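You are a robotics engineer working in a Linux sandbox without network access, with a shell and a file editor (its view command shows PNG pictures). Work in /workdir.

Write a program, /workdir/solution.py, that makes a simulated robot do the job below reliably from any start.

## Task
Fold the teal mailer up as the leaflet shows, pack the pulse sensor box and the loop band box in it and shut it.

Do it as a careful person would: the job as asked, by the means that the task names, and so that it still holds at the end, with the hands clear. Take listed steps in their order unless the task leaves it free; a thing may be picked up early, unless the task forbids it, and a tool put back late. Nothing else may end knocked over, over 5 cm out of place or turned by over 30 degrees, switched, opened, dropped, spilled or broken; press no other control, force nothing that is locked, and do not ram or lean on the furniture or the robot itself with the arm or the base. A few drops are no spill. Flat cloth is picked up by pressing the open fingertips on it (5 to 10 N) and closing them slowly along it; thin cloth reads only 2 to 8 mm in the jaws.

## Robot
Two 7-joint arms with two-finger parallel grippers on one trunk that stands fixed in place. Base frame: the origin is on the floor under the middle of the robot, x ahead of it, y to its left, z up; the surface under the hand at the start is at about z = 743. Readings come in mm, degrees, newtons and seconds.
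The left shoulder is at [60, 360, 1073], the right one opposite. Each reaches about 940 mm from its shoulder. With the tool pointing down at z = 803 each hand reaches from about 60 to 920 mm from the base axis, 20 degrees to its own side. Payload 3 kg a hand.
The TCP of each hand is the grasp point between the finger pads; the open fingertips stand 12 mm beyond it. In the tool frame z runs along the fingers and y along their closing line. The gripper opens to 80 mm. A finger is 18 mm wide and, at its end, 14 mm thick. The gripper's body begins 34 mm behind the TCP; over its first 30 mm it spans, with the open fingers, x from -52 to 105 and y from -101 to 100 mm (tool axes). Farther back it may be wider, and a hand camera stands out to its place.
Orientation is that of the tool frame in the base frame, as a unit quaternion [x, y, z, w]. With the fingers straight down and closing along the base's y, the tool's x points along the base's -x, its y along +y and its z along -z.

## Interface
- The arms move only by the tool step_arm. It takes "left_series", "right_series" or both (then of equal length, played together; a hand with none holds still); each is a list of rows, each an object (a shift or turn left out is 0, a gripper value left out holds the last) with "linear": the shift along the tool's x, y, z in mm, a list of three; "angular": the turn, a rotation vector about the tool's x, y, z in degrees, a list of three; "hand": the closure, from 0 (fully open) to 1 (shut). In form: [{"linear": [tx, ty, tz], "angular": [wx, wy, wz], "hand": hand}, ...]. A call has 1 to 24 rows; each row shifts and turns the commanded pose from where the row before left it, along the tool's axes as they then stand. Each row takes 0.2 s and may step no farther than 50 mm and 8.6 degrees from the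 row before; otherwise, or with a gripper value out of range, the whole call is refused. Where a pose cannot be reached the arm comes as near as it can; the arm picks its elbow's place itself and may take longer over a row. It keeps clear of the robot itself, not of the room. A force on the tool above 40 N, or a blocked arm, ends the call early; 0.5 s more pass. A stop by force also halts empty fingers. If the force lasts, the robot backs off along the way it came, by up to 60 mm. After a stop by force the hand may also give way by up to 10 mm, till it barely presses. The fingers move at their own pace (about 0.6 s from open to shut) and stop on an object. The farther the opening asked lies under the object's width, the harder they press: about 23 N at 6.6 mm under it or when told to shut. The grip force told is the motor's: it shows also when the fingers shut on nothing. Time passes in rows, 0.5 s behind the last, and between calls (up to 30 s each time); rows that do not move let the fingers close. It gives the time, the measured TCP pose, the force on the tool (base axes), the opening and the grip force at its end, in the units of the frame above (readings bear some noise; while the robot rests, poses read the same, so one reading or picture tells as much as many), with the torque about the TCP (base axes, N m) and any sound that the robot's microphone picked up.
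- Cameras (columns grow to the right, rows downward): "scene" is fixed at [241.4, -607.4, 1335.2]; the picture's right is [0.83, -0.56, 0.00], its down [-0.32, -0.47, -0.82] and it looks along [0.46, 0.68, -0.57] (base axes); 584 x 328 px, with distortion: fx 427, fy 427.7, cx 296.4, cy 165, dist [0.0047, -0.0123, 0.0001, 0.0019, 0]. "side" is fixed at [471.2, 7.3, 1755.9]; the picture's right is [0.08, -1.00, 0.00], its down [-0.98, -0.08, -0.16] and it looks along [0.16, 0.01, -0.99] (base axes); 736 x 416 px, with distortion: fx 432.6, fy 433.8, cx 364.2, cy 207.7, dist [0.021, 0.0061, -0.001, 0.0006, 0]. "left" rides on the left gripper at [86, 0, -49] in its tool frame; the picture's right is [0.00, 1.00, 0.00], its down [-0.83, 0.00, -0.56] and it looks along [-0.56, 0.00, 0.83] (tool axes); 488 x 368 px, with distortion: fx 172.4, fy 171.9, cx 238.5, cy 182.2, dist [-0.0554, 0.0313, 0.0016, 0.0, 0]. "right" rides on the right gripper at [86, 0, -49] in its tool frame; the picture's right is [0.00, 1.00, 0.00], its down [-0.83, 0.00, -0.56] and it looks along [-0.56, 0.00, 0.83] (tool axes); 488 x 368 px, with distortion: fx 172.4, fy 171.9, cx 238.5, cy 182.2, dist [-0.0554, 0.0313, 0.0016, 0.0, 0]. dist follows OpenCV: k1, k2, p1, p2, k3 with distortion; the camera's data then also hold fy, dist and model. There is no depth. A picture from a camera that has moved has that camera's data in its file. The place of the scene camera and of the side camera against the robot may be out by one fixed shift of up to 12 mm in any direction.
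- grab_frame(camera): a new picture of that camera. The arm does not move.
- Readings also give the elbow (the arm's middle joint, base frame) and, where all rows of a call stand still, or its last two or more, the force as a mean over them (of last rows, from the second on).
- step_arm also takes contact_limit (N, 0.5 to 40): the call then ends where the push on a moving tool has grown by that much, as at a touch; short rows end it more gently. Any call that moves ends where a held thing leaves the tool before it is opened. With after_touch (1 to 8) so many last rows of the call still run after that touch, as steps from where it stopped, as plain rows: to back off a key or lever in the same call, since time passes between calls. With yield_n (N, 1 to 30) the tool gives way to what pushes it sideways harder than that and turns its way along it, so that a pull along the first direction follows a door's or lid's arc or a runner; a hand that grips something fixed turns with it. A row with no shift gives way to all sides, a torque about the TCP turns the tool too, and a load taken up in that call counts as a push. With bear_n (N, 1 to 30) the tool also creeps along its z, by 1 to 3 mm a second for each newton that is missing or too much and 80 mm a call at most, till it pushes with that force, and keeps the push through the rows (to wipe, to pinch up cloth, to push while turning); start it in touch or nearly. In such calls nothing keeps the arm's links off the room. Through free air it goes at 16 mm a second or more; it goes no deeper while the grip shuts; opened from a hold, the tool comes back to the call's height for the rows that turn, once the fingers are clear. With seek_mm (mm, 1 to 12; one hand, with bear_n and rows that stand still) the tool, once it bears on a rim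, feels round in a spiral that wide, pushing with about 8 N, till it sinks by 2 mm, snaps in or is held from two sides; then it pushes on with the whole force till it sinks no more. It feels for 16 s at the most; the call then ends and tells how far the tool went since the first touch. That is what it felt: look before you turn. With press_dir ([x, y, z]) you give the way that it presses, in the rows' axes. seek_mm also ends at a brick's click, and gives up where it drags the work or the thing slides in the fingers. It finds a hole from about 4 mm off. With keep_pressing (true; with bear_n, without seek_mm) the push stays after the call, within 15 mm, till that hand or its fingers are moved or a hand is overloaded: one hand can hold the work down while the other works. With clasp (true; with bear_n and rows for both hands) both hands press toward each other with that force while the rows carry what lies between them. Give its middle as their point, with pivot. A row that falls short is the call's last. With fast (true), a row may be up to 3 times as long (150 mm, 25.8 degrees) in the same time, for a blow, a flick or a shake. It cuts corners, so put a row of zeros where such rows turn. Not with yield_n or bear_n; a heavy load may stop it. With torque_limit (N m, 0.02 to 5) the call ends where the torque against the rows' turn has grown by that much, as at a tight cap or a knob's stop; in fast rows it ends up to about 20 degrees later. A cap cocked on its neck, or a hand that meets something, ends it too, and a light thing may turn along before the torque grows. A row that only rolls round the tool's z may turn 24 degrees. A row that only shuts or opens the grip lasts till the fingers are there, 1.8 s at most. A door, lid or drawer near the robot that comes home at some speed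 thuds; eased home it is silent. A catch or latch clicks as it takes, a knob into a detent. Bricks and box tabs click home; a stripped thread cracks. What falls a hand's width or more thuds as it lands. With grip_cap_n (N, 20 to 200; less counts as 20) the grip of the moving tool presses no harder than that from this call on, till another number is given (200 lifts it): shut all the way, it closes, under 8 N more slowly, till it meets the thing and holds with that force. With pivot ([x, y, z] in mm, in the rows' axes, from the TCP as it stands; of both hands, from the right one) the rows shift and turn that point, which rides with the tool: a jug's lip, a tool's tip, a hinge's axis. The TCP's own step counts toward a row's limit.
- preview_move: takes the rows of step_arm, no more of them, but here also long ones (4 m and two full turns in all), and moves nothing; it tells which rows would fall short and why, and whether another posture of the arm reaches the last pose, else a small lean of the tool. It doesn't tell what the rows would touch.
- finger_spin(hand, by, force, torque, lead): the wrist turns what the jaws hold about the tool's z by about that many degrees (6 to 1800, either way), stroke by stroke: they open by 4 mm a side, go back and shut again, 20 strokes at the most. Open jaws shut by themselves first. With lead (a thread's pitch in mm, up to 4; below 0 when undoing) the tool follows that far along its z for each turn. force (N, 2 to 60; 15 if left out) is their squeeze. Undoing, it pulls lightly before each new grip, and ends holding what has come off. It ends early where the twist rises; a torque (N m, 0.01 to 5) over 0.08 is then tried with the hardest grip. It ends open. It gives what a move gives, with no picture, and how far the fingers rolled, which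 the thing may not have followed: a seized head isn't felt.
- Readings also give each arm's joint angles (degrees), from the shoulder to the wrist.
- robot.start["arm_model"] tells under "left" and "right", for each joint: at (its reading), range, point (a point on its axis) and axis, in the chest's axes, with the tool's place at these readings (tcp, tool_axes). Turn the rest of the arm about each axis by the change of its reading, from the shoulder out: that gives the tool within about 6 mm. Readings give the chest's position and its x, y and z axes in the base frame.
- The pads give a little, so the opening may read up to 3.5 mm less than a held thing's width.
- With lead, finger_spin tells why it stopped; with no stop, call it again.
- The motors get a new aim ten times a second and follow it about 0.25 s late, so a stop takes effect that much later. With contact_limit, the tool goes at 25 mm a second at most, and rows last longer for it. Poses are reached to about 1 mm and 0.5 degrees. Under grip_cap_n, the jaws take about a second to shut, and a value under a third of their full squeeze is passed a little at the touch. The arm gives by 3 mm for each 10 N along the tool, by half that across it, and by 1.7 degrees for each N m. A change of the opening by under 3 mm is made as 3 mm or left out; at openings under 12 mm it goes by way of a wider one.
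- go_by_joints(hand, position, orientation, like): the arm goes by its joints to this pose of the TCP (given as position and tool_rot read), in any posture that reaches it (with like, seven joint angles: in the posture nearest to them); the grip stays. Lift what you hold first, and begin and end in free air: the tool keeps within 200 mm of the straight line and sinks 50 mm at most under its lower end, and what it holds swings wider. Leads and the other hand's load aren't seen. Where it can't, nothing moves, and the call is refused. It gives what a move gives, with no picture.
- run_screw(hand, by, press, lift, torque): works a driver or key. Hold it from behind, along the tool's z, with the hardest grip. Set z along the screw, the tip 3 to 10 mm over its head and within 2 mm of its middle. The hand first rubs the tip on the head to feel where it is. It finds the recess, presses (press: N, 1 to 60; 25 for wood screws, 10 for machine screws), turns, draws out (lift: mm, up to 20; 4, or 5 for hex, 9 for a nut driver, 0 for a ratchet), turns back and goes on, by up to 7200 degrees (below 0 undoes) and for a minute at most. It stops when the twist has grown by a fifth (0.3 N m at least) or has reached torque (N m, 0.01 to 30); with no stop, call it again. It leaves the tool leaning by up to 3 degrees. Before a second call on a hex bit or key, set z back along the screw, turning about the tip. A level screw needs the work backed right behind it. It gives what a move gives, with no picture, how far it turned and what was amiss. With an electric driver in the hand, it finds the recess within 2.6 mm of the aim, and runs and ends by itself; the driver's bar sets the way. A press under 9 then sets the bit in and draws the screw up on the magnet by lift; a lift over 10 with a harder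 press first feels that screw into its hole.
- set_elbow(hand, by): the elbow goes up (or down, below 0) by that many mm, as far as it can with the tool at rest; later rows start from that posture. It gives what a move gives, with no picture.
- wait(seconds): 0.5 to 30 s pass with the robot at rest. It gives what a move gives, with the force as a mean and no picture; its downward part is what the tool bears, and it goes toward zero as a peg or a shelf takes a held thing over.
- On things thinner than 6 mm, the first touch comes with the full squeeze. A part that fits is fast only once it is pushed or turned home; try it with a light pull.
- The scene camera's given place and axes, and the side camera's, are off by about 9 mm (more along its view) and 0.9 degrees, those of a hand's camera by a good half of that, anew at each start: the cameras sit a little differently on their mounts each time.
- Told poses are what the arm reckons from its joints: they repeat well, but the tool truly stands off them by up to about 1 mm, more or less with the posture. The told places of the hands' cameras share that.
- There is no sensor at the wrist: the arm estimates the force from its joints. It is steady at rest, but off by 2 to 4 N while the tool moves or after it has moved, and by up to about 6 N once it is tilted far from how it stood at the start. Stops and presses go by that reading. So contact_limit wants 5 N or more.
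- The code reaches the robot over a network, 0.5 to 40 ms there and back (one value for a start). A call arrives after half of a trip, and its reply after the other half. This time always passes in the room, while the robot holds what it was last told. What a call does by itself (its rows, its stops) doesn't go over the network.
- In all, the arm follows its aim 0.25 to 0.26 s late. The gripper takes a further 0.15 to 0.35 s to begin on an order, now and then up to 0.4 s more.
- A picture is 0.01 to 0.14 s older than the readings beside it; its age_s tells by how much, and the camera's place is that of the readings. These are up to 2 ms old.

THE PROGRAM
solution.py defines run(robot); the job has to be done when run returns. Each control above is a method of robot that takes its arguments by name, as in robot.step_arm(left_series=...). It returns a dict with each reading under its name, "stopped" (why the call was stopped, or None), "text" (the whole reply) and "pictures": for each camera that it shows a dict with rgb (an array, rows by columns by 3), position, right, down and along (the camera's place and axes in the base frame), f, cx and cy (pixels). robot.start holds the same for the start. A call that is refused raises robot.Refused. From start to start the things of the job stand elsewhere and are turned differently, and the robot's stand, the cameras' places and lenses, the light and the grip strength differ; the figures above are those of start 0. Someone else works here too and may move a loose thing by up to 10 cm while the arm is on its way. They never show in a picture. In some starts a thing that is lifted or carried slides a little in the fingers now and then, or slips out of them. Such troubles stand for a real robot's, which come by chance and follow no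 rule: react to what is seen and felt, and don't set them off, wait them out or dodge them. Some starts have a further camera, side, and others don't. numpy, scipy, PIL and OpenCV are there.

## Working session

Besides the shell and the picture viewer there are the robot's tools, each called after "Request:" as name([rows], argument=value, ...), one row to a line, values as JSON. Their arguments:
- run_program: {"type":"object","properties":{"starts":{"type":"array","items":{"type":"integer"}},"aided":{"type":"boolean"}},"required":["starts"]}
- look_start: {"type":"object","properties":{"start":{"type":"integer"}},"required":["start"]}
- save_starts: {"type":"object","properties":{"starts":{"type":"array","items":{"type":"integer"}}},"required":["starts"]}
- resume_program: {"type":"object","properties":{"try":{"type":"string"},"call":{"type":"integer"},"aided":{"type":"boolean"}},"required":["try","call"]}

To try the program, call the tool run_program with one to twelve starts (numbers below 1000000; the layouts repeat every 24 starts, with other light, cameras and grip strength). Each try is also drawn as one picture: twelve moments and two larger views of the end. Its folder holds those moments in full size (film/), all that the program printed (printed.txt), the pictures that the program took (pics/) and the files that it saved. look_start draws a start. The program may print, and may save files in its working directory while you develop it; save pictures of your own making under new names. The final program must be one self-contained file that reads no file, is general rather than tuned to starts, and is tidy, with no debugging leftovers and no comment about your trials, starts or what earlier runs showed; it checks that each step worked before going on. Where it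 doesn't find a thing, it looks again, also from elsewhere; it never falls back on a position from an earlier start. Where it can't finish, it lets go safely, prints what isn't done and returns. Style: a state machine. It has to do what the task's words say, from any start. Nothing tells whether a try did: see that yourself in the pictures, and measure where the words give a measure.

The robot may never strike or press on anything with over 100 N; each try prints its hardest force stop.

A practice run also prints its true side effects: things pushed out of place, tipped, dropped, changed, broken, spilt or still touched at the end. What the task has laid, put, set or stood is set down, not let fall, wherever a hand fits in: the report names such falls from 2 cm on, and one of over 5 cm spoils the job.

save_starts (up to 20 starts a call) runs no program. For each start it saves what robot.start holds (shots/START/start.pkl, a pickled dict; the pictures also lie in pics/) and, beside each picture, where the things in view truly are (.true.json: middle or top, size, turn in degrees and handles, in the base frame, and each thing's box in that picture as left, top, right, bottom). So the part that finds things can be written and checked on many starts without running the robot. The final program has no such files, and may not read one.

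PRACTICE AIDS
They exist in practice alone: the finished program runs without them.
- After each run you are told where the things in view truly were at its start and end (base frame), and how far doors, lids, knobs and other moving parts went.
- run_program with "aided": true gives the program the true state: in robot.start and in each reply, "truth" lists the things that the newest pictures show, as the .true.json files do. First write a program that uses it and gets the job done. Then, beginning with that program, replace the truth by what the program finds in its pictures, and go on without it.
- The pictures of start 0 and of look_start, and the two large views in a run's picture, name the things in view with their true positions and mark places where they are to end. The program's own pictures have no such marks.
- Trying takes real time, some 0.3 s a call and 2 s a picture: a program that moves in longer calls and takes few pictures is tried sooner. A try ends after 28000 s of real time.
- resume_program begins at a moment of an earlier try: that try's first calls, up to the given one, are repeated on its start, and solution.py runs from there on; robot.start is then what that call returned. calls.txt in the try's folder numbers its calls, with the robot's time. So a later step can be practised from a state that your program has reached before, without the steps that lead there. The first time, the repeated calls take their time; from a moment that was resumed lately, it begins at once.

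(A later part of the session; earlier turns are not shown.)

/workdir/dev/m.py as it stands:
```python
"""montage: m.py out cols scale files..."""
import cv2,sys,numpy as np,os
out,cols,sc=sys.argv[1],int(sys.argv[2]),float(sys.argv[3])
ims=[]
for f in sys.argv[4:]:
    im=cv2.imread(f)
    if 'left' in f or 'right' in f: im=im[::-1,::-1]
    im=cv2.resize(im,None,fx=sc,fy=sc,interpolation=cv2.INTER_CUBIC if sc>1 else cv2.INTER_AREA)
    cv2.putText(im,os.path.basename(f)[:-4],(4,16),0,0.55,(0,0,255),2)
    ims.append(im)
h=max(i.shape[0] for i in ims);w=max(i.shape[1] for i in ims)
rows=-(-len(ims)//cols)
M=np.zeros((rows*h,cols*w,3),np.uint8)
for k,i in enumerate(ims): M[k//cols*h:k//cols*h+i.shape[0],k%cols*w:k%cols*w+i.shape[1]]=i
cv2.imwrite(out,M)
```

Request:
resume_program(try="061_start0", call=236, aided=true)

```text
start 0: the program ran to its end; ended at 644 s after 29 calls; force stops 0; side effects: none; picture: runs/062_start0/film.png
truly, at the start (base frame, mm): teal mailer middle [568.0, 10.0, 745.0], turned -70.0 degrees; pulse sensor box middle [747.0, 370.0, 752.0], turned -172.0 degrees; teal mailer inside top [572.0, 12.0, 746.0], turned -70.0 degrees; loop band box middle [621.0, -292.0, 752.0], turned -76.0 degrees; teal mailer right front ear middle [527.0, -131.0, 745.0], turned to -0.0 degrees (shut 90.0, open 0.0); teal mailer right outer wall middle [611.0, -111.0, 745.0], turned to -0.0 degrees (shut 90.0, open 0.0); teal mailer right wall top middle [622.0, -143.0, 745.0], turned to 0.0 degrees (shut 90.0, open 0.0); teal mailer left inner wall middle [502.0, 195.0, 745.0], turned to 0.0 degrees (shut 90.0, open 0.0); teal mailer right inner wall middle [633.0, -174.0, 745.0], turned to 0.0 degrees (shut 90.0, open 0.0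); teal mailer front wall middle [486.0, -18.0, 745.0], turned to 0.0 degrees (shut 90.0, open 0.0); teal mailer left wall top middle [514.0, 164.0, 745.0], turned to 0.0 degrees (shut 90.0, open 0.0); teal mailer left outer wall middle [525.0, 132.0, 745.0], turned to -0.0 degrees (shut 90.0, open 0.0); teal mailer left front ear middle [447.0, 95.0, 745.0], turned to -0.0 degrees (shut 90.0, open 0.0); teal mailer right back ear middle [689.0, -74.0, 745.0], turned to 0.0 degrees (shut 90.0, open 0.0); teal mailer left back ear middle [609.0, 152.0, 745.0], turned to 0.0 degrees (shut 90.0, open 0.0); teal mailer back wall middle [650.0, 40.0, 745.0], turned to -0.0 degrees (shut 90.0, open 0.0)
truly, at the end (base frame, mm): teal mailer middle [539.0, -74.0, 745.0], turned -92.0 degrees; pulse sensor box middle [546.0, -40.0, 755.0], turned 178.0 degrees; teal mailer inside top [543.0, -75.0, 746.0], turned -92.0 degrees; loop band box middle [543.0, -110.0, 755.0], turned -2.0 degrees; teal mailer left wall top middle [543.0, 21.0, 807.0], turned to 81.8 degrees (shut 90.0, open 0.0); teal mailer right wall top middle [535.0, -170.0, 807.0], turned to 80.0 degrees (shut 90.0, open 0.0); teal mailer left outer wall middle [543.0, 24.0, 776.0], turned to 89.6 degrees (shut 90.0, open 0.0); teal mailer right outer wall middle [535.0, -173.0, 776.0], turned to 89.6 degrees (shut 90.0, open 0.0); teal mailer left inner wall middle [543.0, 17.0, 777.0], turned to 97.4 degrees (shut 90.0, open 0.0); teal mailer right inner wall middle [535.0, -166.0, 777.0], turned to 99.3 degrees (shut 90.0, open 0.0); teal mailer left lid wing middle [543.0, 8.0, 782.0], turned to 101.3 degrees (shut 90.0, open 0.0); teal mailer right lid wing middle [537.0, -157.0, 782.0], turned to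 100.8 degrees (shut 90.0, open 0.0); teal mailer right back ear middle [566.0, -171.0, 774.0], turned to 89.5 degrees (shut 90.0, open 0.0); teal mailer lid middle [540.0, -74.0, 804.0], turned to 91.5 degrees (shut 90.0, open 0.0); teal mailer front wall middle [482.0, -72.0, 775.0], turned to 89.4 degrees (shut 90.0, open 0.0); teal mailer tuck flap middle [485.0, -72.0, 774.0], turned to 88.1 degrees (shut 90.0, open 0.0)
truly, parts that move: teal mailer right front ear turns from 90 (shut) to 0 (open) degrees: -0 at the start, -0 to 89.5 on the way, 89.5 at the end; teal mailer right outer wall turns from 90 (shut) to 0 (open) degrees: -0 at the start, -0 to 90.4 on the way, 89.6 at the end; teal mailer right wall top turns from 90 (shut) to 0 (open) degrees: 0 at the start, 0 to 80.5 on the way, 80 at the end; teal mailer left inner wall turns from 90 (shut) to 0 (open) degrees: 0 at the start, 0 to 98.6 on the way, 97.4 at the end; teal mailer right inner wall turns from 90 (shut) to 0 (open) degrees: 0 at the start, 0 to 99.9 on the way, 99.3 at the end; teal mailer front wall turns from 90 (shut) to 0 (open) degrees: 0 at the start, 0 to 89.6 on the way, 89.4 at the end; teal mailer left wall top turns from 90 (shut) to 0 (open) degrees: 0 at the start, 0 to 81.9 on the way, 81.8 at the end; teal mailer left outer wall turns from 90 (shut) to 0 (open) degrees: -0 at the start, -0 to 90.4 on the way, 89.6 at the end
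```

```bash
cd /workdir; dev/log | cut -c1-170 | tail -14; python3 dev/m.py view/a.png 2 1.2 runs/062_start0/pics/*right.png runs/062_start0/pics/*scene.png $(ls runs/062_start0/film/* | tail -1)
```

```text
246 edge [-2.4, -1.4, 4.2] | T86
248 corner rgrip 46.2/2N | L3 T108
249 face [1.1, 0.3, 6.0] rlag -0.2,0.7,1.8 rgrip 46.6/2N | L13
250 face [-0.5, -2.2, 6.2] rgrip 46.9/2N | L29
251 face [-0.7, -0.2, 6.5] llag -1.0,1.0,4.8 rgrip 46.9/3N | L41
252 face [0.5, -0.1, 3.4] llag -0.1,1.1,4.8 rgrip 46.9/3N | L53
253 face [-1.2, 1.3, 4.9] rlag -0.1,-0.2,1.5 rgrip 46.9/3N | L62
254 face [-0.7, -0.3, 8.0] rgrip 46.2/2N | L68
256 down [0.8, -1.0, 2.4] | L71 T103
257 down [-0.3, -1.0, 3.1] rlag 0.5,-0.2,0.9 | L78 T100
258 down [0.2, 0.3, 3.8] | L84 T96
259 down [0.5, 0.4, 4.3] | L90 T89
260 down [-2.7, -2.5, 10.8] rlag 0.1,-0.2,4.1 | 
265 == check t=644 at [539. -74.] -92 | F89 B91 L92 T88? lf90 lb90? lo90 lt82 li97 lw101 rf90 rb90 ro90 rt80 ri99 rw101
```

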